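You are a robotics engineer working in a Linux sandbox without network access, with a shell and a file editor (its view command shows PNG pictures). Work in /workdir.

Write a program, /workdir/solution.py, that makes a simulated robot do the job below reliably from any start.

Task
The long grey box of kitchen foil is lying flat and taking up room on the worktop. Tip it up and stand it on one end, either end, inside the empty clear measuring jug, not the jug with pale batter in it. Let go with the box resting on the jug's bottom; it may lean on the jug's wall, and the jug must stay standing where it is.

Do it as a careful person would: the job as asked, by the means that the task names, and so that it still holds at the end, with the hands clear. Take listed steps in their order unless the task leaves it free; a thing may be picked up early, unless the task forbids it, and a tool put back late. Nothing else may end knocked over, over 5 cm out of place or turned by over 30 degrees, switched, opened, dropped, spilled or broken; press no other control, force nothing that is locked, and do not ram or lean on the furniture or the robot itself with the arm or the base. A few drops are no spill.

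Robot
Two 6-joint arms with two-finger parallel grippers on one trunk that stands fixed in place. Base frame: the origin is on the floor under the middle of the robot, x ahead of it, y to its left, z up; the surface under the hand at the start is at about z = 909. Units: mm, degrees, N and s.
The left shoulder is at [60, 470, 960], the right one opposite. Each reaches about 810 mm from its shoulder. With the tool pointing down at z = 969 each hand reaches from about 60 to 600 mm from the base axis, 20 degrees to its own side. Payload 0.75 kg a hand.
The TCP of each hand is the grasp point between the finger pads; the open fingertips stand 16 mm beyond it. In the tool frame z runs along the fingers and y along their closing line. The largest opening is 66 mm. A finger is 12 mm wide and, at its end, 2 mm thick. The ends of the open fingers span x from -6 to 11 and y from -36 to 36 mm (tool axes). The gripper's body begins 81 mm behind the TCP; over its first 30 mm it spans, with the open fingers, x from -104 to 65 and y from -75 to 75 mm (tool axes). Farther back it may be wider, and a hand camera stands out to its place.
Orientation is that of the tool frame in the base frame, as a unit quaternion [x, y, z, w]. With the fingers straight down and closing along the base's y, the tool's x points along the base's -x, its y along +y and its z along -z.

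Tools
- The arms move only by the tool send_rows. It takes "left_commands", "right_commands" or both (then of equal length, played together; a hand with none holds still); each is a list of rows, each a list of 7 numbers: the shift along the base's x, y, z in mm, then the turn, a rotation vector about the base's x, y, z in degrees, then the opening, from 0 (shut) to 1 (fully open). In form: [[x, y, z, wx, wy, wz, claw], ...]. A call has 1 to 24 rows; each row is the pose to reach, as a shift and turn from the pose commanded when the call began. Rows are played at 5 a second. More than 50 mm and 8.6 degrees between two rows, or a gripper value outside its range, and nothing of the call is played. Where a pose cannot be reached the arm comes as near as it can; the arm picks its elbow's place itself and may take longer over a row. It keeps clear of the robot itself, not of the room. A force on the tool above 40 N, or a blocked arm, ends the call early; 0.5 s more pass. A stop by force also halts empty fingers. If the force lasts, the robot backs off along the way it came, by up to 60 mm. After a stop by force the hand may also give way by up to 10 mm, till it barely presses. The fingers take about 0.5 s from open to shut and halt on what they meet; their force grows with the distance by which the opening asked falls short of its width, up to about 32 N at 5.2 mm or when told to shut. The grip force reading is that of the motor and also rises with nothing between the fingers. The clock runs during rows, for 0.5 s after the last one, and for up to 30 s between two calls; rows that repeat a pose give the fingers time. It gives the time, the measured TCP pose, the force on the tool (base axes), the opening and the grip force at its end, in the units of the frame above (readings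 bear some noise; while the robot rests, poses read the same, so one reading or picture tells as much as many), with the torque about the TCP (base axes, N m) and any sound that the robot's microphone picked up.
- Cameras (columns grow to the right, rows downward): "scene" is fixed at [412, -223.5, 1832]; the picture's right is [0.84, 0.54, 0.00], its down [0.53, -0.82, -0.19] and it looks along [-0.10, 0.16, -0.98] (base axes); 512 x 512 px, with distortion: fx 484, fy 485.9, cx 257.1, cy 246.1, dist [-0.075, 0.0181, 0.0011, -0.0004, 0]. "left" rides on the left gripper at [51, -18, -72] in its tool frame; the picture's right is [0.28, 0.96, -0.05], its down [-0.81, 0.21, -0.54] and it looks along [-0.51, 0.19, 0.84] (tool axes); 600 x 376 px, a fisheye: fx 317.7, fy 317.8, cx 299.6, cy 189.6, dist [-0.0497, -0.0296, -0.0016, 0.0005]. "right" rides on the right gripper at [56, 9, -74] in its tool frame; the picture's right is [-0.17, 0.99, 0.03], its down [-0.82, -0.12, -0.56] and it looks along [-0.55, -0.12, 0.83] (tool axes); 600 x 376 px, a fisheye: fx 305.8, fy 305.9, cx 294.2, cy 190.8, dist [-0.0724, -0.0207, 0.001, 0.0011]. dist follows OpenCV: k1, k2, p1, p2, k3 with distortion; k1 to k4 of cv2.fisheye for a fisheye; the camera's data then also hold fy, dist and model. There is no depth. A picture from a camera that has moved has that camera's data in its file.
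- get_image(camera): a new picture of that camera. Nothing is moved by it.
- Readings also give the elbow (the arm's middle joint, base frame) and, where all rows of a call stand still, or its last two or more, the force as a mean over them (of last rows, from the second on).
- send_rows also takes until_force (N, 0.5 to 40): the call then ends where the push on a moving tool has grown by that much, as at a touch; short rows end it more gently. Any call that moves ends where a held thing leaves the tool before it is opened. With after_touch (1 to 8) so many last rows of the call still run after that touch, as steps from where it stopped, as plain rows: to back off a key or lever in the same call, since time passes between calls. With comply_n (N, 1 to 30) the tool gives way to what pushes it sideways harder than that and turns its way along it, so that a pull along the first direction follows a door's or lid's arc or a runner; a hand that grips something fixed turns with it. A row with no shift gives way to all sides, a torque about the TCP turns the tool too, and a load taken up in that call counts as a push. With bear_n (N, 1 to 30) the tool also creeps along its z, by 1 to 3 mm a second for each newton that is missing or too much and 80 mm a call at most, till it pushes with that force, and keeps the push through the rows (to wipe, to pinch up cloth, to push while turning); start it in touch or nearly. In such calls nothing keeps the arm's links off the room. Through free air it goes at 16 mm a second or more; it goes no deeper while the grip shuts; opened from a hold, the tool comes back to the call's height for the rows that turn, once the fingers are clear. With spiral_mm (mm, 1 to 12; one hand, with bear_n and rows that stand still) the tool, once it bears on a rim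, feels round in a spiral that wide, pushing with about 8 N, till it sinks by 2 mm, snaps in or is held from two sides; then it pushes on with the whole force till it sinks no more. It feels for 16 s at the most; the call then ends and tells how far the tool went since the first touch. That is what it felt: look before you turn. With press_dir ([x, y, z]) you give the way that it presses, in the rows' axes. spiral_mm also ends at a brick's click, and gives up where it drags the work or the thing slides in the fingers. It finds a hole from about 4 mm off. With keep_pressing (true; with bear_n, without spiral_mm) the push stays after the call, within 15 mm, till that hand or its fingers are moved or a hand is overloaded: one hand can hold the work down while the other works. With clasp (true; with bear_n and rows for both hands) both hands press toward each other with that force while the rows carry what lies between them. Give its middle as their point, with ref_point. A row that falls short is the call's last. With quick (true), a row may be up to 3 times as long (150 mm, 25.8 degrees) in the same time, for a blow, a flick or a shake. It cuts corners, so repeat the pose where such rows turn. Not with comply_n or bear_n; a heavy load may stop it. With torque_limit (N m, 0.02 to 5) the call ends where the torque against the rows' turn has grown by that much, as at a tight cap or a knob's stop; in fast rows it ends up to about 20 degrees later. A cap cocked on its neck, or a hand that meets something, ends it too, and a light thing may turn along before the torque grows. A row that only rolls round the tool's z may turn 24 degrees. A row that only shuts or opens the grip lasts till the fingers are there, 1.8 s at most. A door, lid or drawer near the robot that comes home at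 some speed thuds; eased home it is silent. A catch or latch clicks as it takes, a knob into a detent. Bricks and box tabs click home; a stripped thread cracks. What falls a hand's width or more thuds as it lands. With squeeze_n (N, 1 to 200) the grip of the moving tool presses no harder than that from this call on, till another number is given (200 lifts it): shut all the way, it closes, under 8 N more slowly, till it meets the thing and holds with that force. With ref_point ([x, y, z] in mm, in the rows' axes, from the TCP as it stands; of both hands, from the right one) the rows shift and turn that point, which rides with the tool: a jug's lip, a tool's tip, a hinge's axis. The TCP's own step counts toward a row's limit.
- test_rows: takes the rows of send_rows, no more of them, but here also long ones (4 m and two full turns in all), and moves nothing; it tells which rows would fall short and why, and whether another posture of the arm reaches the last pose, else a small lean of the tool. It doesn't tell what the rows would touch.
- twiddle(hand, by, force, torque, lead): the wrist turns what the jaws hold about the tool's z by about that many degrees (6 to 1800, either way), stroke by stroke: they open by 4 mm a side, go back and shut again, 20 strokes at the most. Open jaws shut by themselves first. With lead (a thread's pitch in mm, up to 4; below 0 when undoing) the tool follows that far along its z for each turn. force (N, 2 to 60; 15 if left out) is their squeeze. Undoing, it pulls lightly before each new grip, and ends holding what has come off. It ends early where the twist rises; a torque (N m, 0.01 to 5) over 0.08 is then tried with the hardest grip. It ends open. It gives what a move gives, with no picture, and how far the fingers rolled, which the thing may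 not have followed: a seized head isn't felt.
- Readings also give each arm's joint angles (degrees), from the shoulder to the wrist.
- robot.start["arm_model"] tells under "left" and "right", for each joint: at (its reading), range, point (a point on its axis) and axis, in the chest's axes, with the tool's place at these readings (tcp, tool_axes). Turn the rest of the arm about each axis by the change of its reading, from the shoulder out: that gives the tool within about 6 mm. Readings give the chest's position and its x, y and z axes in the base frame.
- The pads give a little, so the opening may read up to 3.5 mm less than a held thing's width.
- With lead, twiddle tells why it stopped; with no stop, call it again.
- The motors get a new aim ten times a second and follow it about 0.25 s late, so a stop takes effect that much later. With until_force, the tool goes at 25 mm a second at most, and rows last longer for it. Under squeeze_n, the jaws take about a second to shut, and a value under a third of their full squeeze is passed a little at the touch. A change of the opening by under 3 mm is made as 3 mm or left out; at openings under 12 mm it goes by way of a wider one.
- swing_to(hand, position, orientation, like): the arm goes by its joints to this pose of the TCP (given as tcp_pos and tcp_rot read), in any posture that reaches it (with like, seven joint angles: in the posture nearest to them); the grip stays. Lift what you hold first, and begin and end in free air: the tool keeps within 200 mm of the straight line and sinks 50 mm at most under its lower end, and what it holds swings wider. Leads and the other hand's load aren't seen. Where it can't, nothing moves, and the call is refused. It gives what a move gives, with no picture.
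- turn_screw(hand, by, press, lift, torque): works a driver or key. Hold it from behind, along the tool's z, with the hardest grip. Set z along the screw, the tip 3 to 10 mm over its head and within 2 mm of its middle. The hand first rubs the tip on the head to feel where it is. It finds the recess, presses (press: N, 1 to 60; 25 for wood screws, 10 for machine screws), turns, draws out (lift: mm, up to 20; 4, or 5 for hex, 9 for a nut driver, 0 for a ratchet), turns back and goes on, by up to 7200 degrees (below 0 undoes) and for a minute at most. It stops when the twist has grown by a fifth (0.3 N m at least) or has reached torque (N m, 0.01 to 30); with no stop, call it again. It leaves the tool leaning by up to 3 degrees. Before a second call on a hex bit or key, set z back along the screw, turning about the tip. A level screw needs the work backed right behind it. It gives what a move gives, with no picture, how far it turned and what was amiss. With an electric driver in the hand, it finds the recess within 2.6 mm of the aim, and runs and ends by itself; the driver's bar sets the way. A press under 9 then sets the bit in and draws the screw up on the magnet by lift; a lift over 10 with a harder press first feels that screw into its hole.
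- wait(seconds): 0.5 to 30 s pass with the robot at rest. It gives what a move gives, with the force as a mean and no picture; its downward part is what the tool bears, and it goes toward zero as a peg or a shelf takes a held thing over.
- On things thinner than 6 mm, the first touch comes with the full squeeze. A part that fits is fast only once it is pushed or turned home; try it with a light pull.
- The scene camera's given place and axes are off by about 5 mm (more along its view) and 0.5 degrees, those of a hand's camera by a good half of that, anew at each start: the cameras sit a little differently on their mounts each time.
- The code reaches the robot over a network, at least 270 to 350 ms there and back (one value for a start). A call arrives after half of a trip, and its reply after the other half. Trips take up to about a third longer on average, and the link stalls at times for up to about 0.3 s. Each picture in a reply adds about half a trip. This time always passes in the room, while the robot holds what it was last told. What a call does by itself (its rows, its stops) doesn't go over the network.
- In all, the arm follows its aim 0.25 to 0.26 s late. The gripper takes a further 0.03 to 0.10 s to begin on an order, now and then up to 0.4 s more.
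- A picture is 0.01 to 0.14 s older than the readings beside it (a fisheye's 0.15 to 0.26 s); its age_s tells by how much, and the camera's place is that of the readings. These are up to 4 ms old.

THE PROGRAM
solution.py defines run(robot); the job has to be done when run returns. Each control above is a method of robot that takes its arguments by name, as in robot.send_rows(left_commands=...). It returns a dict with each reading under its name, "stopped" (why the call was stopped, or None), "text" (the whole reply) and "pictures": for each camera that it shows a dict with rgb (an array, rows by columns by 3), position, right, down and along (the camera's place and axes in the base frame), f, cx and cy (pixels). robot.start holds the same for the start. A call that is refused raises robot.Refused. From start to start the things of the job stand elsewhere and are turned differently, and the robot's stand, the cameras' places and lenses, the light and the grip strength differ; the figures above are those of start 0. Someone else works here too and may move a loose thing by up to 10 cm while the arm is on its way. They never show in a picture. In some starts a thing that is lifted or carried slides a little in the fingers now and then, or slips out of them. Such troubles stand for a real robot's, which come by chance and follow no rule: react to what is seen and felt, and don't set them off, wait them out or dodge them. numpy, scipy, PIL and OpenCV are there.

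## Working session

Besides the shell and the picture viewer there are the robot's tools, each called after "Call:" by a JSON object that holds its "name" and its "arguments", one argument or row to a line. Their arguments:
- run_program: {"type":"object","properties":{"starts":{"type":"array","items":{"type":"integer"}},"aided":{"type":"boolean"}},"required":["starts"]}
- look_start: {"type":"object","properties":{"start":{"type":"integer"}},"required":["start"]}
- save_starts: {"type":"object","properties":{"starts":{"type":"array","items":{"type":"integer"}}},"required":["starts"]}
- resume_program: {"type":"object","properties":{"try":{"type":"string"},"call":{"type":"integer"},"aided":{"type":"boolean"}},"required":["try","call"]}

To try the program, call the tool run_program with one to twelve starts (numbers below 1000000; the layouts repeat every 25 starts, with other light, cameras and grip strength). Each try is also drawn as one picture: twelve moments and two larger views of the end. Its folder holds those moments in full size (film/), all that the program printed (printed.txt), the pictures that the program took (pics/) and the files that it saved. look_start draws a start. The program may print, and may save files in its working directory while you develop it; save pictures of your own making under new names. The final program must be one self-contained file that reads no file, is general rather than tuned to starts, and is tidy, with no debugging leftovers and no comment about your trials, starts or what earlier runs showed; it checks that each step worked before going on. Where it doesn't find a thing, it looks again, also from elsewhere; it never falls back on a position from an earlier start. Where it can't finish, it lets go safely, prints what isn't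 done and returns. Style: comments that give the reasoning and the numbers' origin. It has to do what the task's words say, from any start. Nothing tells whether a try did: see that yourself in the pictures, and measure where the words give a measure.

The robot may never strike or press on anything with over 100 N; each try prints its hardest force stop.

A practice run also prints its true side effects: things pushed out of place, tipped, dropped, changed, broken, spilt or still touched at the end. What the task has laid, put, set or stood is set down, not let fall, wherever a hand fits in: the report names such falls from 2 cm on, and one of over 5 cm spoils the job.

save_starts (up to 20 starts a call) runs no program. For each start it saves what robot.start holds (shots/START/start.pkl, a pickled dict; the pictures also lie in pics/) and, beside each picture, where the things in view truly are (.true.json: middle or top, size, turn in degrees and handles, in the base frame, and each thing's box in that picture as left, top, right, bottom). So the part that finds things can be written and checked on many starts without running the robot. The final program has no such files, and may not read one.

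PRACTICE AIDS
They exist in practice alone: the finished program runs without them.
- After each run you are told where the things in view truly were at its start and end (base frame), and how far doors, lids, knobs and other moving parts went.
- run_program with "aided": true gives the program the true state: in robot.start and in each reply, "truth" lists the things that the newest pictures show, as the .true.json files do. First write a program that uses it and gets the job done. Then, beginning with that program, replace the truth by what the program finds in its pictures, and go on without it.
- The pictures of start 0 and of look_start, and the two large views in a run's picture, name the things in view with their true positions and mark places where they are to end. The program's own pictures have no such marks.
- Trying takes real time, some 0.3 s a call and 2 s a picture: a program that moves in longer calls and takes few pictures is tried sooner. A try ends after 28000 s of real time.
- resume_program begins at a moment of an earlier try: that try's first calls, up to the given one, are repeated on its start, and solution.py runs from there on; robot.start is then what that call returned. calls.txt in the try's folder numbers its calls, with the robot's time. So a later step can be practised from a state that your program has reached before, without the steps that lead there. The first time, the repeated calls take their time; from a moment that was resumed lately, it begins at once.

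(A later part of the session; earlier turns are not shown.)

```bash
cd /workdir && cat parts/p3_fit.py parts/p4_arm.py
```

```text
# ---------------------------------------------------------------- fitting outlines to pictures

# An outline is an array (2, n, 3): points on a thing's edges, and points 1 mm farther along them.

def line_outline(a, b, eye, spacing=0.7):
    """A straight edge, with its points evenly spaced (in degrees) as the eye sees them."""
    dense = np.linspace(a, b, 500)
    swept = np.cumsum(np.linalg.norm(np.diff(unit(dense - eye), axis=0), axis=1))
    count = max(2, int(np.degrees(swept[-1]) / spacing))
    points = dense[np.searchsorted(swept, swept[-1] * (np.arange(count) + 0.5) / count)]
    return np.stack([points, points + unit(b - a)])


def box_outline(box, eye, only=None):
    """The box's edges that show from the eye, or just those of the face with the normal 'only'."""
    half = np.array([BOX_LENGTH, BOX_WIDTH, BOX_WIDTH]) / 2
    eye = carry(np.linalg.inv(box), eye[None])[0]
    lines = []
    for along in range(3):
        others = [k for k in range(3) if k != along]
        for signs in product((-1, 1), repeat=2):
            normals = np.eye(3)[others] * np.array(signs)[:, None]
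            wanted = normals @ eye > half[others] if only is None else normals @ only > 0.5
            if wanted.any():
                middle, reach = normals.sum(axis=0) * half, np.eye(3)[along] * half
                # Only the short edges fix the box lengthwise, so they get twice the points.
                lines.append(line_outline(middle - reach, middle + reach, eye, 0.5 if along else 1))
    return np.concatenate(lines, axis=1)


def jug_outline(eye):
    """Rim, foot and flanks of a jug that stands at the origin, as they show from the eye."""
    angles = np.arange(0, 360, 6.0)
    lines = []
    for radius, height in ((JUG.foot, 0), (JUG.rim, JUG.height)):
        points = heading(angles) * radius + UP * height
        lines.append(np.stack([points, points + heading(angles + 90)]))
    # A flank is where the line of sight touches the cone, continued up to the eye's height.
    radius = JUG.foot + (JUG.rim - JUG.foot) * eye[2] / JUG.height
    aside = np.degrees(np.arccos(min(1, radius / np.hypot(*eye[:2]))))
    for way in heading(bearing(eye) + np.array([-aside, aside])):
        lines.append(line_outline(way * JUG.foot, way * JUG.rim + UP * JUG.height, eye))
    return np.concatenate(lines, axis=1)


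class Edges:
    """The edges of a picture, for finding and fitting the outline of a known thing."""

    def __init__(self, view):
        self.view = view
        self.down, self.right = slopes(view.light, view.blue, 1.0)
        self.lit = view.light > np.median(view.light)
        self.grain = grain(self.down, self.right, self.lit)
        self.weight = np.ones_like(view.light)
        self.field = edge_field(self.right, self.down, self.grain)

    def keep_new(self, before):
        """Keep only the edges of what has come into view since an earlier picture.

        Its silhouette counts fully, the edges within it less: most of those are print.
        """
        change = cv2.GaussianBlur(self.view.log - before.log, (0, 0), 0.8)
        change = np.linalg.norm(change - np.median(change[self.lit], axis=0), axis=2)
        new = change > max(0.07, 4 * np.median(change[self.lit]))
        new = ndimage.binary_closing(ndimage.binary_opening(new, iterations=2), iterations=2)
        depth = ndimage.distance_transform_edt(new) - ndimage.distance_transform_edt(~new)
        weight = np.interp(depth, (-5, -2, 3.5, 5), (0.15, 1, 1, 0.4)).astype(np.float32)
        self.field, self.weight = self.field * weight[..., None], weight

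    def trace(self, outline, poses):
        """Pixels of an outline and its normals there."""
        pixels, ahead = (self.view.project(carry(poses, points)) for points in outline)
        along = unit(ahead - pixels + 1e-9)
        return pixels, np.stack([along[..., 1], -along[..., 0]], axis=-1)

    def match(self, outline, poses, blur=0.0):
        """How well the outline lies on edges (at most 1) in each of a stack of poses."""
        field = cv2.GaussianBlur(self.field, (0, 0), blur) if blur else self.field
        matches = []
        for part in np.array_split(poses, 1 + len(poses) // 1000):
            pixels, normal = self.trace(outline, part)
            x, y, found = normal[..., 0], normal[..., 1], sample(field, pixels)
            agree = found[..., 0] * (x * x - y * y) + found[..., 1] * 2 * x * y
            seen = self.view.shows(pixels)
            matches.append((agree * seen).sum(axis=1) / np.maximum(seen.sum(axis=1), 0.5 * x.shape[1]))
        return np.concatenate(matches)

    def offsets(self, pixels, normal, reach):
        """For each pixel, how far along its normal the best near edge lies, and how clear it is."""
        steps = np.arange(-reach, reach + 0.1, 0.25)
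        line = pixels[:, None] + steps[:, None] * normal[:, None]
        side = normal[:, None, ::-1] * (1, -1)
        rise = sum(sample(self.right, line + k * side) * normal[:, None, :1]
                   + sample(self.down, line + k * side) * normal[:, None, 1:] for k in (-2, 0, 2))
        rise = np.linalg.norm(rise, axis=-1) / 3
        peak = np.zeros(rise.shape, bool)
        peak[:, 1:-1] = (rise[:, 1:-1] >= rise[:, :-2]) & (rise[:, 1:-1] > rise[:, 2:])
        clear = peak * rise / (rise + 1.5 * self.grain) * (rise > 0.6 * self.grain)
        clear *= sample(self.weight, line)
        best = (clear * np.exp(-0.5 * (steps / reach) ** 2)).argmax(axis=1)
        return steps[best], clear[np.arange(len(best)), best] * self.view.shows(pixels)

    def fit(self, outline, place, spread, x, reaches=(8, 6, 4, 3, 2.5, 2.5)):
        """Tune the numbers x, each about zero with the given spread, till place(x) lies on edges."""
        x, spread = np.array(x, float), np.array(spread, float)
        for reach in reaches:
            pixels, normal = self.trace(outline, place(x))
            offset, clear = self.offsets(pixels, normal, reach)
            nudged = np.array([place(x + nudge) for nudge in np.diag(spread) * 1e-3])
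            moved = self.view.project(carry(nudged, outline[0])) - pixels
            slope = np.where(np.abs(moved).max(axis=(0, 2)) < 10, (moved * normal).sum(axis=-1), 0).T * 1e3
            step = np.zeros(len(x))
            for slack in (reach, reach / 2, reach / 4, reach / 4):
                # Points count less the farther they lie from what the others agree on.
                weight = 0.3 * clear / (1 + ((offset - slope @ step) / slack) ** 2) ** 2
                step = np.linalg.solve((slope.T * weight) @ slope + np.eye(len(x)),
                                       (slope.T * weight) @ offset - x / spread)
            x += step * spread
        return x

    def find(self, outline, place, spread, guesses, blur, tries=6):
        """Fit from the best few of many guesses; returns the best numbers and their match."""
        def doubt(x):
            return 0.004 * ((x / spread) ** 2).sum(axis=-1)
        poses = place(guesses)
        merit = self.match(outline, poses, blur) - 0.5 * doubt(guesses)
        marks = self.view.project(carry(poses, outline[0, ::16]))
        fits = []
        for _ in range(tries):
            k = merit.argmax()
            fits.append(self.fit(outline, place, spread, guesses[k], np.array([2.5, 2, 1.5, 1.2, 1.2]) * blur))
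            away = np.linalg.norm(marks - marks[k], axis=-1)[:, self.view.shows(marks[k])]
            merit[away.max(axis=1, initial=0) < 3 * blur] = -1
        fits = np.array(fits)
        matches = self.match(outline, place(fits))
        best = (matches - doubt(fits)).argmax()
        return fits[best], matches[best]


def nudge(x):
    """The small motion (or stack of them) given by a shift and a rotation vector."""
    return pose(x[..., :3], turn(x[..., 3:6]))


def stretch(share):
    """Lengthens the box by a share, as a factor to its pose."""
    return np.eye(4) + np.asarray(share)[..., None, None] * np.diag([1.0, 0, 0, 0])


def fit_lying_box(view, tcp, near, front):
    """Pose of the box that lies near a given pose, from a hand camera; None if it is not there.

    The place carries the same error as that hand's readings, which is what a grasp needs.
    """
    x, y, z = near[:3, 3]
    area = (x - 260, x + 260, y - 260, y + 260)
    rough, contrast = Survey(view, z - BOX_WIDTH / 2, area, front).lying_box()
    middle, axes = rough[:3, 3], rough[:3, :3]
    # A change of height slides the box along the line of sight, so it stays put in the picture.
    ways = np.array([axes[:, 0], axes[:, 1], (view.eye - middle) / (view.eye - middle)[2]])

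    def place(x):
        return pose(middle + x[..., :3] @ ways, axes @ turn(x[..., 3:6])) @ stretch(x[..., 6])
    # Shift, height, the camera's two tilts, turn on the worktop, length.
    spread = np.array([20, 20, 10, 3.5, 3.5, 5, 0.015])
    guesses = lattice(range(-16, 17, 2), range(-4, 5, 2), range(-16, 17, 8),
                      [0], (-5, -2.5, 0, 2.5, 5), (-2, 0, 2), [0])
    edges, outline = Edges(view), box_outline(rough, view.eye, only=UP)
    x, match = edges.find(outline, place, spread, guesses, blur=3)
    # A box in plain view gives about 0.9 for each of these.  One that was pushed along
    # its length still fits by its long edges, but not by its ends.
    ends = edges.match(outline[:, np.abs(outline[0, :, 0]) > BOX_LENGTH / 2 - 0.1], place(x)[None])[0]
    if min(contrast, match) < 0.6 or ends < 0.25:
        return None
    # The box lies level, so the tilt that the camera sees is the hand's own.
    return about(tcp, -axes[:, :2] @ x[3:5]) @ place(np.append(x[:6], 0))


def fit_held_box(view, tool, hold):
    """The box's pose in the tool's frame, from that hand's camera; None if it is not near 'hold'.

    Between the pads it can only slide along the tool's x and z and turn about its y.
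    """
    spread = np.array([15, 1.5, 6, 1.5, 8, 1.5])
    guesses = lattice(np.arange(-39, 10, 1.5), (-1.5, 0, 1.5), np.arange(-7.5, 8, 1.5),
                      [0], np.arange(-20, 21, 2.5), [0])
    x, match = Edges(view).find(box_outline(tool @ hold, view.eye, only=UP),
                                lambda x: tool @ nudge(x) @ hold, spread, guesses, blur=3, tries=10)
    return nudge(x) @ hold if match > 0.6 else None


def fit_jug(view, foot):
    """The error of a hand camera's place that explains where it sees the jug; None if it doesn't.

    The error is given as the motion that takes things from their true to their seen places.
    """
    edges, outline = Edges(view), jug_outline(view.eye - foot)
    ahead = heading(bearing(foot - view.eye))
    frame = pose(view.eye, np.column_stack([ahead, np.cross(UP, ahead), UP]))

    def error(x):
        return frame @ nudge(x) @ np.linalg.inv(frame)
    spread = np.array([15, 3, 6, 3, 4, 4])
    guesses = lattice(range(-30, 31, 10), [0], [0], (-4, 0, 4), *[np.arange(-9, 9.1, 0.6)] * 2)
    x, match = edges.find(outline, lambda x: error(x) @ pose(foot), spread, guesses, blur=2, tries=10)
    return error(x) if match > 0.45 else None


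def fit_upright_box(edges, near, lean):
    """Pose of the box that stands or hangs near a given pose, seen from the side; None if none."""
    frame = pose(near[:3, 3], turn(UP * bearing(near[:3, 3] - edges.view.eye)))

    def place(x):
        return frame @ nudge(x) @ np.linalg.inv(frame) @ near
    spread = np.array([12, 12, 12, lean, lean, 4])
    guesses = lattice((-24, -8, 8, 24), range(-36, 37, 3), range(-32, 25, 4),
                      np.arange(-2 * lean, 2 * lean + 1, 2), [0], [0])
    x, match = edges.find(box_outline(near, edges.view.eye), place, spread, guesses, blur=2, tries=10)
    return place(x) if match > 0.27 else None


# ---------------------------------------------------------------- the arms

def euler(axes, *angles):
    return Rotation.from_euler(axes, np.stack(angles, axis=-1), degrees=True).as_matrix()


class Chain:
    """Kinematics of an arm: a turret, two links in a plane and a wrist whose three axes meet.

    The six angles count as those of the right arm do, also for the mirrored left one.
    """

    def __init__(self, start, side):
        model = start["arm_model"][side]
        shoulder, elbow, wrist = np.array(model["point"])[[1, 3, 5]]
        links = np.diff([shoulder, elbow, wrist, model["tcp"]], axis=0)
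        self.shoulder = shoulder + start["chest position"]
        self.upper, self.fore, self.hand = np.linalg.norm(links, axis=1)
        # The upper arm is cranked: the elbow reads this much when the arm is straight.
        self.crank = model["at"][3] - np.degrees(np.arccos(unit(links[0]) @ unit(links[1])))
        self.signs = np.where([1, 0, 0, 1, 0, 1], model["axis"][0][2], 1)
        self.low, self.high = (np.delete(model["range"], 2, axis=0) + (3, -3)).T
        # Elbow and wrist stay bent: when they are straight, joints race and friction reads as force.
        self.low[[2, 4]] = 30, 12

    def links(self, joints):
        """Places of the elbow and the wrist, and the forearm's axes."""
        turret, lift, bend = np.moveaxis(joints[..., :3], -1, 0)
        elbow = self.shoulder + self.upper * euler("ZY", turret, lift + self.crank)[..., 2]
        axes = euler("ZY", turret, lift + bend)
        return elbow, elbow + self.fore * axes[..., 2], axes

    def forward(self, joints):
        _, wrist, axes = self.links(joints)
        axes = axes @ euler("ZYZ", *np.moveaxis(joints[..., 3:], -1, 0))
        return pose(wrist + self.hand * axes[..., 2], axes)

    def inverse(self, tools):
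        """Joints for tool poses.  A pose out of reach gives a straight elbow, which is off limits."""
        wrist = tools[..., :3, 3] - self.hand * tools[..., :3, 2] - self.shoulder
        span = np.linalg.norm(wrist, axis=-1)
        cosine = (span ** 2 - self.upper ** 2 - self.fore ** 2) / (2 * self.upper * self.fore)
        bend = np.arccos(np.clip(cosine, -1, 1))
        lift = (np.arccos(wrist[..., 2] / span)
                - np.arctan2(self.fore * np.sin(bend), self.upper + self.fore * np.cos(bend)))
        inner = np.stack([bearing(wrist), np.degrees(lift) - self.crank,
                          np.degrees(bend) + self.crank], axis=-1)
        rest = np.swapaxes(self.links(inner)[2], -1, -2) @ tools[..., :3, :3]
        outer = np.stack([bearing(rest[..., 2]), np.degrees(np.arccos(np.clip(rest[..., 2, 2], -1, 1))),
                          bearing(rest[..., 2, :] * (-1, 1, 1))], axis=-1)
        return np.concatenate([inner, outer], axis=-1)

    def slack(self, joints):
        """How near each joint comes to its limits along a path."""
        return np.minimum(joints - self.low, self.high - joints).min(axis=0)


class Arm(Chain):
    """Moves one arm, making up for the give of its joints."""

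    # Friction leaves each joint this far short of its command, whichever way it turns.
    # At the shoulder that makes 20 mm between going up and going down.
    PLAY = np.array([0.15, 1.05, 0.42, 0.17, 0.2, 0.2])
    # Drawn back over its own shoulder, the hand is high and hides nothing of the worktop.
    REST = np.array([0.0, -30, 100, 0, 85, 0])
    # The carton is light card: this carries its weight and is under half the full squeeze.
    SQUEEZE = 15

    def __init__(self, robot, side):
        super().__init__(robot.start, side)
        self.robot, self.side, self.opening = robot, side, 1.0
        self.read(robot.start)
        self.mount = np.linalg.inv(self.tool) @ View(robot.start["pictures"][side]).pose
        # The joints' last command, and the side of its play (-1 to 1) that each one rests on.
        self.sent, self.way = self.joints, np.zeros(6)
        self.trail = [self.tool]                 # the way it has gone since its last grip

    def read(self, reply):
        self.joints = np.delete(reply[f"{self.side}_joint angles"], 2) * self.signs
        self.tool = self.forward(self.joints)
        self.width = reply[f"{self.side}_grip_width"]

    def look(self):
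        """A picture from the hand's camera, and the tool's pose that goes with it."""
        view = View(self.robot.get_image(camera=self.side)["pictures"][self.side])
        return view, view.pose @ np.linalg.inv(self.mount)

    def swing(self, joints):
        """A long move through free air."""
        tool, way = self.forward(joints), np.clip(joints - self.sent, -1, 1)
        reply = self.robot.swing_to(hand=self.side, position=tool[:3, 3].tolist(),
                                    orientation=Rotation.from_matrix(tool[:3, :3]).as_quat().tolist(),
                                    like=np.insert(joints * self.signs, 2, 0).tolist())
        self.check(reply)
        self.sent, self.way = joints, way

    def send(self, tools, **options):
        """Play commanded poses as rows, 24 to a call."""
        base = self.forward(self.sent)
        for first in range(0, len(tools), 24):
            part = tools[first:first + 24]
            rows = np.column_stack([part[:, :3, 3] - base[:3, 3], turn_of(part[:, :3, :3] @ base[:3, :3].T),
                                    np.full(len(part), self.opening)])
            self.check(self.robot.send_rows(**{f"{self.side}_commands": rows.tolist()}, **options))
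            base = part[-1]

    def check(self, reply):
        self.read(reply)
        why = reply["stopped"] or next((key for key in reply if "out of reach" in key), None)
        if why:
            # A call that ends early leaves the command where the arm stands.
            self.sent, self.way = self.joints, np.zeros(6)
            raise Trouble(f"the {self.side} arm was stopped ({why})")

    def follow(self, tools):
        """Go through tool poses, one a row.

        The path counts from where the joints are read, so each move takes out the last one's sag.
        """
        path = self.inverse(tools)
        if self.slack(path).min() < -3:
            raise Trouble(f"the {self.side} arm does not reach")
        last, sent, way = self.joints, self.sent, self.way
        rows = [self.forward(sent)]
        for joints in path:
            now = np.clip(way + (joints - last) / 0.1, -1, 1)    # joints are read to 0.1 degrees
            sent, last, way = sent + joints - last + self.PLAY * (now - way), joints, now
            rows.extend(straight(rows[-1], self.forward(sent), 45, 8))
        self.trail.extend(tools)
        self.send(np.array(rows[1:] + rows[-1:]))                # the repeated row lets it come to rest
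        self.sent, self.way = sent, way

    def move(self, tool, within=3.0):
        """Go straight to a pose, and correct the move up to twice."""
        for _ in range(3):
            self.follow(straight(self.tool, tool, 25, 6))
            if apart(self.tool, tool)[0] < within:
                break

    def meets(self, tools):
        """Follow a short path; tells if something held the tool back.

        The force reading is mostly friction, but the soft arm simply stops at a touch and
        presses with 0.5 N for each mm that it falls short.  Through free air it falls
        short by 5 mm at most.
        """
        way = unit(tools[-1, :3, 3] - self.tool[:3, 3])
        self.follow(tools)
        return (tools[-1, :3, 3] - self.tool[:3, 3]) @ way > 6.5

    def retrace(self):
        """Go back to the last grip the way it came."""
        trail = np.array(self.trail)
        here = np.linalg.norm(trail[:, :3, 3] - self.tool[:3, 3], axis=1).argmin()
        self.follow(trail[here::-1])

    def grip(self, opening):
        self.opening, self.trail = opening, [self.tool]
        self.send(self.forward(np.tile(self.sent, (3, 1))), squeeze_n=self.SQUEEZE)

    @property
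    def holds_box(self):
        # The pads give by up to 3.5 mm, and the box's size varies by some percent.
        return self.opening == 0 and abs(self.width - BOX_WIDTH + 1) < 5
```

```bash
cd /workdir && cat parts/p5_plan.py parts/p6_job.py
```

```text
# ---------------------------------------------------------------- planning

# The hand's outside in the tool's frame.  The open fingers widen toward their root.
FINGERS = np.concatenate([lattice((-x, x), (-y, y), [z]) for x, y, z in
                          ((8, 36, 16), (10, 41, 0), (15, 47, -20), (21, 57, -45), (27, 63, -70))])
HAND = np.concatenate([lattice((-30, 0, 30), range(-75, 76, 25), (-81, -105)),          # the fingers' rail
                       lattice((-120, -90, -60), (-28, 0, 28), (-85, -140)),            # bracket
                       lattice([65], (-30, 0, 30), (-65, -90)),                         # camera
                       lattice((-30, 30), (-30, 30), range(-230, -139, 30))])           # wrist
BOX_SKIN = lattice(np.linspace(-1, 1, 9), (-1, 1), (-1, 1)) * (BOX_LENGTH, BOX_WIDTH, BOX_WIDTH) / 2

# Heights of the box's lower end: over the worktop once it is upright, and over the jug's
# bottom on its way across the rim.  Both allow 30 mm for sag and for sliding in the fingers.
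UPRIGHT_HEIGHT = 40.0
ENTRY_HEIGHT = JUG.height - JUG_FLOOR + 30
LOOKS = (110, 55)                                # the hand looks from these distances before it grips

# 'hold' is the box's pose in the tool's frame, with its x toward the gripped end and its z
# toward the hand.  'path' starts at the grasp; it either tips the box up or just fetches it.
Plan = namedtuple("Plan", "arm hold path tips")
Entry = namedtuple("Entry", "facing lean")


class Room:
    """The worktop with what stands on it, for rating paths of the hand."""

    STEP = 6.0

    def __init__(self, survey, box):
        free = survey.heights(self.STEP, box)[..., None] <= np.arange(0, 250, self.STEP)
        self.gaps = (ndimage.distance_transform_edt(free) - 0.5) * self.STEP
        self.origin = np.array([AREA[0], AREA[2], survey.z])
        self.inset = survey.inset

    @property
    def z(self):
        return self.origin[2]

    def gap(self, points):
        index = (points.reshape(-1, 3) - self.origin) / self.STEP
        return ndimage.map_coordinates(self.gaps, index.T, order=1, mode="nearest").min()

    def cost(self, arm, tools, hold=None):
        """Zero for a path with room to spare, a few units for a tight one, else infinite."""
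        joints = arm.inverse(tools)
        ease = arm.slack(joints) / (20, 10, 25, 20, 12, 20)
        if ease.min() < 0 or np.abs(np.diff(joints, axis=0)).max(initial=0) > 40:
            return np.inf
        elbow, wrist, _ = arm.links(joints)
        forearm = np.linspace(elbow, wrist, 8, axis=1) - 35 * UP
        body = np.concatenate([carry(tools, HAND), forearm], axis=1)
        fingers = carry(tools, FINGERS)
        gap = min(self.gap(body), self.gap(fingers), body[..., 2].min() - self.z - 10)
        if gap < 0 or fingers[..., 2].min() < self.z:
            return np.inf
        if hold is not None:
            gap = min(gap, self.gap(carry(tools @ hold, BOX_SKIN)))
        # 30 mm covers the errors of the camera and of the readings together.
        return (np.clip(1 - ease, 0, 1) ** 2).sum() + 4 * max(1 - gap / 30, 0) ** 2


def cheapest(options):
    """The (cost, item) with the least cost; the item is None if none is possible."""
    return min([(np.inf, None), *options], key=lambda option: option[0])


def approach(arm, tool, distances):
    """Poses at these distances behind a grasp.

    They lean outward as the shoulder lifts them, since an upright tool reaches less far higher up.
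    """
    back = -np.asarray(distances, float)[:, None] * tool[:3, 2]
    out = tool[:3, 3] - arm.shoulder
    lean = np.degrees(back[:, 2:] / np.linalg.norm(out)) * heading(bearing(out) - 90)
    return pose(tool[:3, 3] + back, turn(lean) @ tool[:3, :3])


def tipping(box, z, slide, facing):
    """Poses of the box as its +x end rises till it is upright, with the hand facing a bearing.

    The pads cannot hold the box level by one end, so the other end stays on the worktop at
    first.  It slides along the strip that the box lay on, which is known to be free.
    """
    share = np.linspace(0, 1, 19)[:, None]
    along = box[:3, 0]
    rise = np.degrees(np.arccos(min(1, along[2]))) * heading(bearing(along) - 90)
    roll = (facing - bearing(-turn(rise) @ box[:3, 2]) + 180) % 360 - 180
    axes = turn(share * rise) @ box[:3, :3] @ turn(share * (roll, 0, 0))
    ends = box[:3, 3] - along * BOX_LENGTH / 2 + share * slide * along * (1, 1, 0)
    boxes = pose(ends + axes[..., 0] * BOX_LENGTH / 2, axes)
    lowest = carry(boxes, box_corners())[..., 2].min(axis=1)
    boxes[:, 2, 3] += z + UPRIGHT_HEIGHT * share[:, 0] ** 2 - lowest
    return boxes


def descent(arm, jug, entry, heights):
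    """Poses of the box with its lower end on the jug's axis, at these heights over its bottom.

    High up it may lean toward the shoulder, which stretches the reach; it lands upright.
    """
    heights = np.asarray(heights, float)[:, None]
    out, back = bearing(jug - arm.shoulder), -heading(entry.facing)
    lean = entry.lean * np.clip((heights - 30) / (ENTRY_HEIGHT - 30), 0, 1)
    axes = turn(lean * heading(out - 90)) @ np.column_stack([UP, np.cross(back, UP), back])
    return pose(jug + UP * (JUG_FLOOR + heights) + axes[..., 0] * BOX_LENGTH / 2, axes)


def lower_end(box):
    return box[:3, 3] - box[:3, 0] * BOX_LENGTH / 2


def beside(over, box):
    """The pose over the jug, drawn back toward the box till it is 50 mm clear of the spout."""
    back = (lower_end(box) - lower_end(over)) * (1, 1, 0)
    return pose(unit(back) * min(np.linalg.norm(back), SPOUT + 50 + BOX_WIDTH / 2)) @ over


def retreat(tool):
    """Back along the fingers till they are clear of a box that leans their way, then up as well."""
    clear = tool @ pose((0, 0, -50))
    away = pose(60 * UP) @ tool @ pose((0, 0, -130))
    return np.concatenate([straight(tool, clear, 15, 5), straight(clear, away, 30, 5)])


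def plan_entry(room, arm, hold, tool, jug):
    """How best to face and lean the upright box on its way from this tool pose into the jug."""
    grasp, options = np.linalg.inv(hold), []
    # Facing straight away from the shoulder would straighten the wrist.
    for aside, lean in product((-38, -28, -20, 20, 28, 38), (0, 6, 12, 18, 24)):
        entry = Entry(bearing(jug - arm.shoulder) + aside, lean)
        boxes = descent(arm, jug, entry, np.linspace(ENTRY_HEIGHT, -10, 10))
        before, down = beside(boxes[0], tool @ hold) @ grasp, boxes @ grasp
        across = np.concatenate([tool[None], straight(tool, before, 25, 6), straight(before, down[0], 25, 6)])
        cost = room.cost(arm, across, hold)
        if cost < np.inf:
            cost += room.cost(arm, np.concatenate([down, retreat(down[-1])]))
        options.append((cost + (lean / 30) ** 2, entry))
    return cheapest(options)


def plan_tipping(room, arm, box, hold, jug):
    """The best tool path that stands the box up, ending near the jug and with little twist."""
    options = []
    for slide, aside in product((0, 60, 120, 180), (-50, -35, -22, 22, 35, 50)):
        spot = lower_end(box) + slide * box[:3, 0] * (1, 1, 0)
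        tools = tipping(box, room.z, slide, bearing(spot - arm.shoulder) + aside) @ np.linalg.inv(hold)
        effort = apart(tools[0], tools[-1])[1] / 200 + np.linalg.norm(spot - jug) / 1000
        options.append((room.cost(arm, tools, hold) + effort, tools))
    return cheapest(options)


def grasps(room, arms, box, offsets, near):
    """The grasps that can be reached, as (cost, offset, arm, box, hold); 'near' keeps to a pose's like.

    Taking the box 4 mm short of its axis keeps the fingertips off the worktop.
    """
    for arm, end, roll, offset, tilt in product(arms, (0, 180), (0, 90, 180, 270),
                                                offsets, (-8, 0, 10, 20, 30, 42)):
        named = box @ pose(axes=euler("ZX", end, roll))
        grasp = pose((offset, 0, 4), euler("YX", tilt, 180))
        if named[2, 2] < 0.5 or (near is not None and apart(named @ grasp, near)[1] > 60):
            continue
        cost = room.cost(arm, approach(arm, named @ grasp, (0, 25, *LOOKS[::-1]))) + abs(tilt) / 25
        if cost < np.inf:
            yield cost, offset, arm, named, np.linalg.inv(grasp)


def plan_lift(room, arms, box, jug, near=None):
    """The grasp and the tipping from which the whole job goes best.

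    With the grip 70 mm from the middle, the fingers end 50 mm above the rim and 50 mm from the top.
    """
    options = [(cost + ((offset - 70) / 20) ** 2, *rest)
               for cost, offset, *rest in grasps(room, arms, box, (40, 55, 70, 80), near)]
    best = (np.inf, None)
    for cost, arm, named, hold in sorted(options, key=lambda option: option[0]):
        if cost >= best[0]:
            break
        more, path = plan_tipping(room, arm, named, hold, jug)
        if cost + more < best[0]:
            cost += more + plan_entry(room, arm, hold, path[-1], jug)[0]
            best = cheapest([best, (cost, Plan(arm, hold, path, True))])
    return best


def plan_fetch(room, arms, box, jug, near):
    """Any grasp that slides a hemmed-in box 70 mm over the worktop, to where it lifts better."""
    options = []
    holds = sorted(grasps(room, arms, box, range(-100, 101, 20), near), key=lambda grasp: grasp[0])[:10]
    for way in heading(np.arange(0, 360, 45.0)):
        shifts = pose(np.linspace(0, 70, 8)[:, None] * way)
        swept = carry(shifts[2:] @ box, BOX_SKIN)
        if holds and room.gap(swept) > 0 and room.inset(swept).min() > 10:
            later = plan_lift(room, arms, shifts[-1] @ box, jug)[0]
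            for cost, _, arm, named, hold in holds:
                path = shifts @ named @ np.linalg.inv(hold)
                options.append((cost + room.cost(arm, path) + later + 1, Plan(arm, hold, path, False)))
    return cheapest(options)


def plan_job(room, arms, box, jug, near=None):
    cost, plan = plan_lift(room, arms, box, jug, near)
    if cost > 5:                                 # as where the hand passes things by under 10 mm
        cost, plan = cheapest([(cost, plan), plan_fetch(room, arms, box, jug, near)])
    if plan is None:
        raise Trouble("no hand can take the box from where it is to the jug")
    return plan


# ---------------------------------------------------------------- the job

def aimed(arm, eye, target):
    """The tool pose that puts the hand's camera at the eye, with the target between the fingers."""
    def axes(z, x):
        y = unit(np.cross(z, x))
        return np.column_stack([np.cross(y, unit(z)), y, unit(z)])
    camera = arm.mount[:3, 3]
    sight = arm.mount[:3, 2] * (1, 0, 1) - unit(camera) * (0, 1, 0)
    return pose(eye, axes(target - eye, -UP) @ axes(sight, (1, 0, 0)).T) @ pose(-camera)


class Watch:
    """The idle hand's camera, set to see the jug and the box above it from the side."""

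    # From here the jug's foot and the raised box's top are 64 degrees apart; the picture has 68.
    DISTANCE, HEIGHT, AIM = 330.0, 330.0, 222.0

    def __init__(self, arm, room, jug):
        self.arm, self.jug = arm, jug
        for aside in (0, -20, 15, -35):
            eye = jug + self.DISTANCE * heading(bearing(arm.shoulder - jug) + aside) + self.HEIGHT * UP
            tool = aimed(arm, eye, jug + self.AIM * UP)
            if room.cost(arm, tool[None]) < np.inf:
                arm.swing(arm.inverse(tool))
                arm.robot.wait(seconds=1.5)      # the pictures are compared, so it must be at rest
                self.empty, _ = arm.look()
                self.error = fit_jug(self.empty, jug)
                if self.error is not None:
                    return
        raise Trouble(f"the {arm.side} hand's camera does not see the jug")

    def box(self, near, lean=4.0):
        """Where the box is, measured against the jug; None if it is not seen."""
        view, _ = self.arm.look()
        view.pose = np.linalg.inv(self.error) @ view.pose
        edges = Edges(view)
        still = edges.match(jug_outline(view.eye - self.jug), pose(self.jug)[None])[0]
        print("  still %.2f" % still)
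        edges.keep_new(self.empty)
        return fit_upright_box(edges, near, lean)


class Job:
    """The steps of the job, and what is known between them."""

    def __init__(self, robot):
        self.robot = robot
        self.arms = [Arm(robot, side) for side in ("right", "left")]
        self.arm = None                          # the one that works

    def survey(self):
        return Survey(View(self.robot.get_image(camera="scene")["pictures"]["scene"]), WORKTOP_GUESS)

    def attempt(self):
        """One go at the job; tells if it is done."""
        for arm in self.arms:
            arm.swing(arm.REST)
        plan = self.pick()
        self.arm.follow(plan.path[1:])
        if not plan.tips:
            self.let_go()
            return False
        self.check_hold()
        self.insert()
        box = self.arm.tool @ self.slip @ self.hold
        self.let_go()
        self.watch.box(box, lean=8)
        return True

    def pick(self):
        survey = self.survey()
        box, contrast = survey.lying_box()
        self.jug = survey.empty_jug()
        if contrast < 0.6 or self.jug is None:
            raise Trouble("not found")
        self.room, self.shift = Room(survey, box), np.zeros(3)
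        plan = plan_job(self.room, self.arms, box, self.jug)
        self.arm = arm = plan.arm
        arm.swing(arm.inverse(approach(arm, plan.path[0], [190])[0]))
        for distance, doubt in zip(LOOKS, (40, 15)):
            arm.move(approach(arm, plan.path[0], [distance])[0], within=6)
            view, tool = arm.look()
            seen = fit_lying_box(view, tool[:3, 3], box, survey.front)
            if seen is None or apart(seen, box)[0] > doubt:
                raise Trouble("the box is no longer where it was")
            shift = seen[:3, 3] - box[:3, 3]
            box, self.jug, self.room.origin, self.shift = seen, self.jug + shift, self.room.origin + shift, self.shift + shift
            plan = plan_job(self.room, [arm], box, self.jug, near=plan.path[0])
        tools = approach(arm, plan.path[0], np.linspace(48, 0, 7))
        arm.move(tools[0])
        if arm.meets(tools[1:5]) or arm.meets(tools[5:]):
            raise Trouble("the fingers met something on their way down")
        arm.grip(0.0)
        if not arm.holds_box:
            raise Trouble("the fingers did not close on the box")
        self.hold = plan.hold
        return plan

    def check_hold(self):
        if not self.arm.holds_box:
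            raise Trouble("the box has slipped out of the fingers")
        hold = fit_held_box(*self.arm.look(), self.hold)
        if hold is not None:
            self.hold = hold
        if np.linalg.inv(self.hold)[0, 3] > BOX_LENGTH / 2 - 10:
            raise Trouble("the box has slid to the very end of the grip")

    def insert(self):
        arm = self.arm
        jug = self.survey().empty_jug()
        if jug is not None:
            self.jug = jug + self.shift
        self.watch = Watch(next(other for other in self.arms if other is not arm), self.room, self.jug)
        self.slip = np.eye(4)

        def replan():
            _, self.entry = plan_entry(self.room, arm, self.slip @ self.hold, arm.tool, self.jug)
            if self.entry is None:
                raise Trouble("no entry")

        def tools(*heights):
            return descent(arm, self.jug, self.entry, heights) @ np.linalg.inv(self.slip @ self.hold)

        def measure():
            box = self.watch.box(arm.tool @ self.hold)
            if box is None:
                raise Trouble("box not seen")
            self.slip = np.linalg.inv(arm.tool) @ box @ np.linalg.inv(self.hold)
            return lower_end(box) - self.jug - UP * JUG_FLOOR
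        replan()
        arm.move(beside(tools(ENTRY_HEIGHT)[0] @ self.hold, arm.tool @ self.hold) @ np.linalg.inv(self.hold), within=8)
        self.check_hold()
        arm.move(tools(ENTRY_HEIGHT)[0], within=8)
        measure()
        for _ in range(4):
            if self.room.cost(arm, tools(*np.linspace(ENTRY_HEIGHT - 15, -10, 10))) > 2:
                replan()
            arm.move(tools(ENTRY_HEIGHT - 15)[0], within=4)
            if np.linalg.norm(measure()[:2]) < 8:
                break
        else:
            raise Trouble("not centred")
        if arm.meets(tools(145, 135, 125, 118)) or arm.meets(tools(105, 92, 80)):
            raise Trouble("rim")
        self.watch.box(arm.tool @ self.slip @ self.hold)
        arm.follow(tools(*np.linspace(70, 20, 6)))
        if not (arm.meets(tools(*np.linspace(14, -10, 5))) or any(arm.meets(tools(-depth)) for depth in (20, 30, 40))):
            raise Trouble("no bottom")
        self.watch.box(arm.tool @ self.slip @ self.hold)

    def let_go(self):
        arm, self.arm = self.arm, None
        arm.grip(1.0)
        for tools in (retreat(arm.tool), approach(arm, arm.tool, np.linspace(20, 160, 8))):
            if arm.slack(arm.inverse(tools)).min() > 0:
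                arm.follow(tools)
                break
        arm.swing(arm.REST)

    def withdraw(self):
        if self.arm is not None:
            if self.arm.holds_box:
                self.arm.retrace()
            self.let_go()


def run(robot):
    job = Job(robot)
    for _ in range(5):
        try:
            if job.attempt():
                break
        except Trouble as trouble:
            print("TROUBLE", trouble)
            job.withdraw()
    for arm in job.arms:
        arm.swing(arm.REST)
```

```bash
cd /workdir && cat devwrap.py dev.py summ.py; ls runs | tail -14; cat runs/009_start17/printed.txt | cut -c1-400
```

```text
# ================= development logging (not part of the final program)
import pickle as _pk, time as _tm, traceback as _tb
np.set_printoptions(precision=1, suppress=True, linewidth=220)
_LOG = []; _LAST = {}
class _Spy:
    def __init__(s, r): s.r = r; s.start = r.start; s.Refused = r.Refused
    def __getattr__(s, n):
        f = getattr(s.r, n)
        def g(**k):
            rep = f(**k)
            if n == 'get_image':
                _LAST['rep'] = rep; _LAST['cam'] = k['camera']; _LOG.append(dict(kind='pic', cam=k['camera'], rep=rep))
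                b = [t for t in rep.get('truth', []) if t['name'] == 'kitchen foil box' and 'centre' in t]
                print('  pic', len(_LOG) - 1, k['camera'], *[(t['centre'], t['yaw'], t['tilt'], t['foot_top_z']) for t in b])
            else:
                side = k.get('hand') or ('left' if 'left_commands' in k else 'right')
                odd = {a: b for a, b in rep.items() if not a.startswith(('left_', 'right_', 'chest')) and 'allow a turn' not in a and a not in ('text', 'time', 'pictures', 'truth', 'stopped')}
                print('  %s %s n%d t%.1f' % (n, side[0], len(k.get(side + '_commands', [])), rep['time']), rep[side + '_tcp_pos'], np.delete(rep[side + '_joint angles'], 2), 'F', rep[side + '_ft_force'], 'w', rep[side + '_grip_width'], rep['stopped'] or '', odd or '')
                if rep['stopped'] or odd: print('ODD', [l for l in rep['text'].splitlines() if not l.startswith(('left_', 'right_', 'chest'))])
            return rep
        return g
def _show(T):
    return None if T is None else (T[:3, 3], turn_of(Rotation.from_matrix(T[:3, :3]).as_matrix()))
def _wrap(name):
    f = globals()[name]
    def g(*a, **k):
        t = _tm.time(); out = f(*a, **k)
        v = a[0].view if isinstance(a[0], Edges) else a[0]
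        _LOG.append(dict(kind=name, cam=_LAST['cam'], rep=_LAST['rep'], vpose=v.pose.copy(), args=[x for x in a[1:] if not isinstance(x, (View, Edges))], kw=k, out=out))
        ref = {'fit_held_box': lambda: out @ np.linalg.inv(a[2]), 'fit_upright_box': lambda: pose(lower_end(out) - lower_end(a[1]), out[:3, :3] @ a[1][:3, :3].T),
               'fit_jug': lambda: pose(carry(out, a[1][None])[0] - a[1], out[:3, :3])}.get(name, lambda: out)
        print(name, None if out is None else '%s %s' % _show(ref()), 'match %.2f' % _LAST.get('match', -1), 't %.1f' % (_tm.time() - t))
        return out
    globals()[name] = g
for _n in [n for n in list(globals()) if n.startswith('fit_')]: _wrap(_n)
_find = Edges.find
def _f(s, *a, **k):
    out = _find(s, *a, **k); _LAST['match'] = out[1]; return out
Edges.find = _f
_follow = Arm.follow
def _fo(s, tools, **k):
    q0, w0, s0 = s.joints, s.way, s.sent
    _follow(s, tools, **k); _LOG.append(dict(kind='move', side=s.side, q0=q0, w0=w0, s0=s0, path=s.inverse(tools), q=s.joints, way=s.way, sent=s.sent, held=s.holds_box, kw=k)); print('    err', s.tool[:3, 3] - tools[-1][:3, 3], 'way', s.way, 'q-sent', s.joints - s.sent)
Arm.follow = _fo
_pg = plan_job
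def plan_job(room, arms, box, jug, **k):
    t = _tm.time(); g = _pg(room, arms, box, jug, **k)
    G = np.linalg.inv(g.hold); c, e = plan_entry(room, g.arm, g.hold, g.path[-1], jug) if g.tips else (0, None)
    print('PLAN', g.arm.side, box[:3, 3], 'jug', jug, 't %.1f' % (_tm.time() - t), 'end %d s %.0f tilt %d' % (bearing((g.path[0] @ g.hold)[:3, 0]), G[0, 3], round(np.degrees(np.arcsin(-G[0, 2])))), 'costs %.1f %.1f %.1f' % (room.cost(g.arm, approach(g.arm, g.path[0], (0, 25, 55, 110))), room.cost(g.arm, g.path, g.hold), c), 'facing %.0f lean %d' % tuple(e[:2]) if e else 'FETCH')
    return g
_run = run
def run(robot):
    t = _tm.time()
    try: _run(_Spy(robot))
    except Exception: print(_tb.format_exc()); print('FAILED WITH EXCEPTION')
    finally:
        _pk.dump(([dict(kind='start', rep=robot.start)] + _LOG), open('log.pkl', 'wb')); print('real time %.0f' % (_tm.time() - t)); print(' ' * 3000)
import glob,json,pickle,os,time,sys
for f in sorted(glob.glob('/workdir/parts/p*.py')): exec(compile(open(f).read(),f,'exec'))
np.set_printoptions(precision=1,suppress=True,linewidth=200)
SH=sorted(map(int,os.listdir('/workdir/shots')))
def shot(s):
    d=pickle.load(open(f'/workdir/shots/{s}/start.pkl','rb'));T={}
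    for k in [k for k in SH if k%25==s%25]:
      for c in ('scene','left','right'):
        for t in json.load(open(f'/workdir/shots/{k}/pics/000_{c}.true.json'))['things']:
            n=t['name'] if 'centre' in t else 'goal'
            if n in T and T[n].get('centre')!=t.get('centre') and 'orange' in n: n+='2'
            T.setdefault(n,t)
    return d,T
def axis_of(t):
    c=np.array(t['centre']);c[2]=t['foot_top_z'][0]
    return c-heading(float(t['yaw']))*14.5 if 'jug' in t['name'] else c
def tile(ims,cols,name='a'):
    h=max(i.shape[0] for i in ims);w=max(i.shape[1] for i in ims);W=np.zeros((h*((len(ims)+cols-1)//cols),w*cols,3),np.uint8)
    for k,i in enumerate(ims):
        if i.ndim==2:i=np.dstack([i]*3)
        W[k//cols*h:k//cols*h+i.shape[0],k%cols*w:k%cols*w+i.shape[1]]=np.clip(i,0,255)
    cv2.imwrite(f'/workdir/pics/{name}.png',W[...,::-1])
def log(r):
    L=pickle.load(open(f'/workdir/runs/{r}/log.pkl','rb'));return L[0] if isinstance(L,tuple) else L
def tr(rep,name='kitchen foil box',key='centre'):
    return next((t for t in rep['truth'] if t['name']==name and key in t),None)
def tool(rep,side='right'): return pose(rep[side+'_tcp_pos'],Rotation.from_quat(rep[side+'_tcp_rot']).as_matrix())
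def draw(v,items,im=None):
    im=np.ascontiguousarray(v.rgb).astype(np.uint8) if im is None else im
    for P,col in items:
        for p in v.project(P):
            if p[0]>-1e3:cv2.circle(im,(int(round(p[0])),int(round(p[1]))),1,col,-1)
    return im
def runs(*pre): return [d[len('/workdir/runs/'):] for p in pre for d in sorted(glob.glob(f'/workdir/runs/{p}*'),key=lambda d:int(d.split('start')[1]))]
def vw(e):
    v=View(e['rep']['pictures'][e['cam']])
    if 'vpose' in e: v.pose=e['vpose']
    return v
def jugtrue(r): return axis_of(shot([k for k in SH if k%25==int(r.split('start')[1])%25][0])[1]['measuring jug'])
LAST={}
_find=Edges.find
def _f(s,*a,**k):
    out=_find(s,*a,**k);LAST['x'],LAST['m']=out;return out
Edges.find=_f
def pmap(f,L):
    import multiprocessing as mp
    with mp.get_context('fork').Pool(2) as P: return P.map(f,L,1)
cv2.setNumThreads(0)
import sys,glob,re
for r in sys.argv[1:]:
  for d in sorted(glob.glob(f'runs/{r}*'),key=lambda d:(d[:8],int(d.split('start')[1]))):
    t=open(d+'/printed.txt').read();o=[]
    for l in t.splitlines():
        if l.startswith('fit_'): o.append(l.split('_')[1][0]+('!' if ' None' in l else '')+re.search(r'match (\S+)',l)[1][-2:])
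        elif l.startswith('PLAN') and not (o and o[-1][0]=='l'): o.append('['+(l[l.index('end'):].replace('costs ','').replace('facing ','f').replace('lean ','l') if 'end' in l else 'none')+']')
        elif l.strip() and not l.startswith((' ','PLAN','real')): o.append('<'+l[:150]+'>')
    print(d[5:],' '.join(o))
008_start8
008_start9
009_start13
009_start14
009_start15
009_start16
009_start17
009_start18
009_start19
009_start26
009_start29
009_start30
009_start33
009_start34
  swing_to r n0 t1.6 [331.0, -469.2, 1166.2] [  0.2 -28.9  99.9   0.1  85.3  -0.1] F [9.3, 1.6, 10.1] w 65.9  
  swing_to l n0 t4.0 [331.4, 468.6, 1167.2] [  0.2 -28.8  99.7   0.1  85.4   0.4] F [9.7, -1.9, 12.0] w 65.9  
  pic 0 scene ([459.0, -311.0, 935.0], 73.0, 0, [912.0, 957.0])
PLAN right [ 458.  -310.   932.5] jug [502. -10. 910.] t 0.6 end -108 s 80 tilt 0 costs 0.0 0.0 0.5 facing 18 lean 0
  swing_to r n0 t7.7 [429.9, -387.9, 1120.4] [ 12.6 -13.1  96.9  -0.2  69.1 -58.8] F [-10.8, -2.7, -6.9] w 65.9  
  send_rows r n4 t9.3 [434.3, -384.6, 1043.5] [ 12.8  -5.9 101.7   0.1  67.6 -59.7] F [-3.1, -1.4, 0.5] w 65.9  
    err [ 0.7  1.3 -3.4] way [ 1.  1.  1.  1. -1. -1.] q-sent [ 0.   0.1  0.5 -0.3 -0.3  0.1]
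  pic 2 right ([459.0, -311.0, 935.0], 73.0, 0, [912.0, 957.0])
fit_lying_box [ 464.  -306.1  932.9] [ 0.  -0.  73.3] match 0.91 t 0.2
PLAN right [ 464.  -306.1  932.9] jug [508.   -6.1 910.4] t 0.3 end -106 s 80 tilt 0 costs 0.0 0.0 0.6 facing 18 lean 0
  send_rows r n4 t12.1 [441.2, -383.1, 995.2] [ 12.8   2.1 100.3   0.1  69.7 -60.7] F [-12.1, -3.2, -3.9] w 65.9  
    err [-0.1 -0.4  3.8] way [ 1.  1. -1.  0.  1. -1.] q-sent [-0.1  0.   0.7 -0.   0.2 -0.1]
  pic 5 right ([459.0, -311.0, 935.0], 73.0, 0, [912.0, 957.0])
fit_lying_box [ 461.7 -309.5  931.7] [ 0.  -0.  73.4] match 0.95 t 0.3
PLAN right [ 461.7 -309.5  931.7] jug [505.7  -9.5 909.2] t 0.3 end -106 s 80 tilt 0 costs 0.0 0.0 0.5 facing 18 lean 0
  send_rows r n2 t14.5 [439.2, -386.8, 983.8] [ 12.5   2.5 102.   -0.2  68.2 -60.7] F [1.1, 1.7, 6.5] w 65.9  
    err [ 0.2 -0.5  0.4] way [-1.   1.   1.  -0.8 -1.  -1. ] q-sent [ 0.3 -0.1 -0.  -0.1  0.4  0.1]
  send_rows r n5 t16.3 [437.4, -386.5, 949.9] [ 12.3   7.2 102.4   0.3  68.3 -61. ] F [-2.1, 0.4, 4.8] w 65.9  
    err [-1.6 -0.6 -1.5] way [-1.   1.   0.8  1.   0.6 -1. ] q-sent [ 0.1 -0.2  0.4 -0.1 -0.  -0. ]
  send_rows r n3 t17.8 [440.8, -385.1, 937.0] [ 12.7   9.8 101.4  -0.3  68.6 -60.7] F [-13.7, -3.8, -2.9] w 65.9  
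    err [1.7 0.9 1.8] way [ 0.8  1.  -1.  -1.   1.  -0. ] q-sent [ 0.  -0.1  0.7 -0.1  0.1 -0. ]
  send_rows r n3 t20.4 [440.8, -385.0, 936.7] [ 12.7   9.9 101.4  -0.3  68.6 -60.7] F [-12.8, -3.2, -0.4] w 44.1  
  send_rows r n19 t25.1 [492.4, -194.2, 1138.6] [ 54.3  14.   94.1 -94.4  72.8 -71.9] F [-0.2, 0.4, -5.9] w 43.9  
    err [-0.1 -1.2 -9.9] way [ 1.  -0.5  0.7 -1.  -1.  -1. ] q-sent [-0.   1.9  0.6  1.   0.4  0.3]
  pic 11 right ([493.0, -198.0, 1061.0], -159.0, 89, [940.0, 1182.0])
fit_held_box [-0.6 -3.2  2.4] [-0.3 -0.2 -0.3] match 0.92 t 0.7
  pic 13 scene ([493.0, -198.0, 1061.0], -159.0, 89, [940.0, 1182.0])
  swing_to l n0 t29.2 [337.6, 173.8, 1197.3] [ 38.4  -7.8  79.3  17.9  78.  -11.3] F [-10.1, 8.6, -11.0] w 65.9  
  wait r n0 t31.5 [492.3, -194.1, 1138.7] [ 54.3  14.   94.1 -94.4  72.8 -71.9] F [0.3, 0.4, -5.5] w 43.9  
  pic 14 left ([493.0, -198.0, 1061.0], -159.0, 89, [940.0, 1182.0])
fit_jug [ 2.2  6.4 -2.1] [ 1.6 -0.8 -0.6] match 0.58 t 0.5
  send_rows r n8 t35.0 [492.2, -159.4, 1289.1] [ 45.6  -2.3  87.9 -84.1  27.4 -97.4] F [0.4, 2.2, -9.5] w 43.9  
    err [ 0.6 -1.   4.8] way [-1. -1. -1.  1. -1. -1.] q-sent [-0.   2.3  1.2 -1.  -0.1  1.2]
  pic 17 right ([499.0, -160.0, 1205.0], 11.0, 92, [1085.0, 1326.0])
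fit_held_box [-5.7 -0.3  0.3] [-0.6  0.3  0.1] match 0.94 t 0.7
  send_rows r n7 t38.5 [498.5, -14.5, 1284.4] [  57.5   23.3   51.9  -70.9   41.3 -114. ] F [-10.8, -20.0, -12.5] w 43.9  
    err [-2.7  0.2 -5. ] way [ 1.  1. -1.  1.  1. -1.] q-sent [-0.1 -0.3  2.5 -0.8 -0.3  1.3]
  pic 20 left ([502.0, -16.0, 1197.0], -132.0, 90, [1076.0, 1317.0])
  still 0.54
fit_upright_box [  4.6 -10.2  -9.1] [1.3 0.1 0.9] match 0.52 t 0.3
  send_rows r n2 t40.6 [496.1, 0.8, 1284.0] [  59.    27.3   45.8  -70.7   44.2 -116.4] F [-10.8, -22.3, -12.1] w 43.9  
    err [ 0.3  0.1 -0.1] way [ 1.  1. -1. -1.  1. -1.] q-sent [-0.1 -0.2  2.1  0.1 -0.1  0.9]
  pic 23 left ([501.0, -1.0, 1196.0], -74.0, 90, [1076.0, 1317.0])
  still 0.52
fit_upright_box [ 3.9 -9.4 -8.1] [1.4 0.1 0.8] match 0.53 t 0.4
  send_rows r n5 t43.4 [498.0, 4.1, 1239.8] [  58.9   25.5   57.4  -80.8   41.4 -102.8] F [12.6, 24.3, 5.3] w 43.9  
    err [ 1.7  4.  -5.6] way [-0.3 -1.   1.  -1.  -1.   1. ] q-sent [0.2 2.8 0.8 0.  0.2 0.7]
  send_rows r n4 t45.1 [497.0, -0.8, 1208.2] [ 58.7  23.9  66.2 -89.4  40.5 -91.8] F [11.6, 21.6, 2.9] w 43.9  
    err [ 0.7 -0.6  0.6] way [-0.6 -1.   1.  -1.  -1.   1. ] q-sent [ 0.   2.7  0.9  0.1 -0.1  0.4]
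  pic 27 left ([503.0, -4.0, 1121.0], -55.0, 90, [1000.0, 1242.0])
  still 0.50
fit_upright_box [-1.1  2.9  3.4] [ 0.2 -0.5  1.5] match 0.48 t 0.4
  send_rows r n7 t48.3 [496.3, -0.1, 1154.3] [  58.9   25.2   74.7 -101.1   42.1  -75.9] F [2.0, 1.9, 4.3] w 43.9  
    err [ 0.4 -0.2  7. ] way [ 1.  1.  1. -1.  1.  1.] q-sent [-0.2  0.5 -0.1  0.7 -0.3 -0.3]
  send_rows r n6 t50.3 [495.6, -1.3, 1122.8] [  58.9   26.3   79.1 -106.9   43.4  -68.3] F [2.3, 2.1, 7.4] w 43.9  
    err [-0.5 -1.5  5.4] way [ 0.7  1.   1.  -1.   1.   1. ] q-sent [-0.1  0.1 -0.1  0.7 -0.1 -0.5]
  send_rows r n2 t51.6 [496.4, -3.5, 1122.0] [  58.7   26.3   80.3 -110.5   44.1  -64.4] F [6.3, 9.1, 14.8] w 43.9  
    err [-0.3 -3.2 15.1] way [ 0.4  1.   1.  -1.   1.   1. ] q-sent [-0.2 -0.9 -0.1 -1.2  0.4  1. ]
  pic 32 left ([502.0, -6.0, 1037.0], -20.0, 91, [916.0, 1157.0])
  still 0.33
fit_upright_box [-5.5 -2.6 -0.1] [-0.7  1.6  0.8] match 0.33 t 0.4
  send_rows r n3 t54.6 [496.5, -3.8, 1121.7] [  58.7   26.3   80.3 -110.3   44.1  -64.4] F [-0.1, 0.6, 0.6] w 65.9  {'right hand out of reach, approached as far as the arm can': "row 1 (row 1: the arm can't take that pose from this posture; short by 0.0 mm and 3.0 degrees)"}
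ODD ['time: 54.6', "right hand out of reach, approached as far as the arm can: row 1 (row 1: the arm can't take that pose from this posture; short by 0.0 mm and 3.0 degrees)", "right joints allow a turn about the tool's z of: [240.0, -110.0]"]
TROUBLE the right arm was stopped (right hand out of reach, approached as far as the arm can)
  swing_to r n0 t57.9 [331.3, -469.9, 1166.3] [  0.2 -28.8  99.8  -0.2  85.4  -0.2] F [9.1, 0.4, 9.5] w 65.9  
  swing_to l n0 t59.7 [332.6, 468.0, 1167.7] [  0.2 -28.8  99.7   0.3  85.   -0.2] F [9.8, -0.5, 10.4] w 65.9  
  pic 34 scene ([514.0, -23.0, 1037.0], 112.0, 90, [916.0, 1157.0])
TROUBLE not found
  swing_to r n0 t61.8 [331.3, -469.7, 1166.3] [  0.2 -28.8  99.8  -0.2  85.4  -0.1] F [10.4, 0.2, 8.7] w 65.9  
  swing_to l n0 t62.9 [332.2, 468.9, 1167.2] [  0.1 -28.9  99.8   0.2  85.   -0.2] F [9.5, -1.9, 9.3] w 65.9  
  pic 35 scene ([514.0, -23.0, 1037.0], 112.0, 90, [916.0, 1157.0])
TROUBLE not found
  swing_to r n0 t65.1 [331.3, -469.7, 1166.3] [  0.2 -28.8  99.8  -0.2  85.4  -0.1] F [10.0, 0.9, 8.7] w 65.9  
  swing_to l n0 t66.1 [332.2, 468.9, 1167.2] [  0.1 -28.9  99.8   0.2  85.   -0.2] F [10.9, -0.1, 9.2] w 65.9  
  pic 36 scene ([514.0, -23.0, 1037.0], 112.0, 90, [916.0, 1157.0])
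TROUBLE not found
  swing_to r n0 t68.2 [331.3, -469.7, 1166.3] [  0.2 -28.8  99.8  -0.2  85.4  -0.1] F [10.2, -0.1, 8.8] w 65.9  
  swing_to l n0 t69.3 [332.2, 468.9, 1167.2] [  0.1 -28.9  99.8   0.2  85.   -0.2] F [10.3, -0.8, 10.7] w 65.9  
  pic 37 scene ([514.0, -23.0, 1037.0], 112.0, 90, [916.0, 1157.0])
TROUBLE not found
  swing_to r n0 t71.5 [331.3, -469.7, 1166.3] [  0.2 -28.8  99.8  -0.2  85.4  -0.1] F [10.6, 1.3, 9.6] w 65.9  
  swing_to l n0 t72.5 [332.2, 468.9, 1167.2] [  0.1 -28.9  99.8   0.2  85.   -0.2] F [10.7, -1.0, 9.3] w 65.9  
real time 142
                                                                                                                                                                                                                                                                                                                                                                                                                
```

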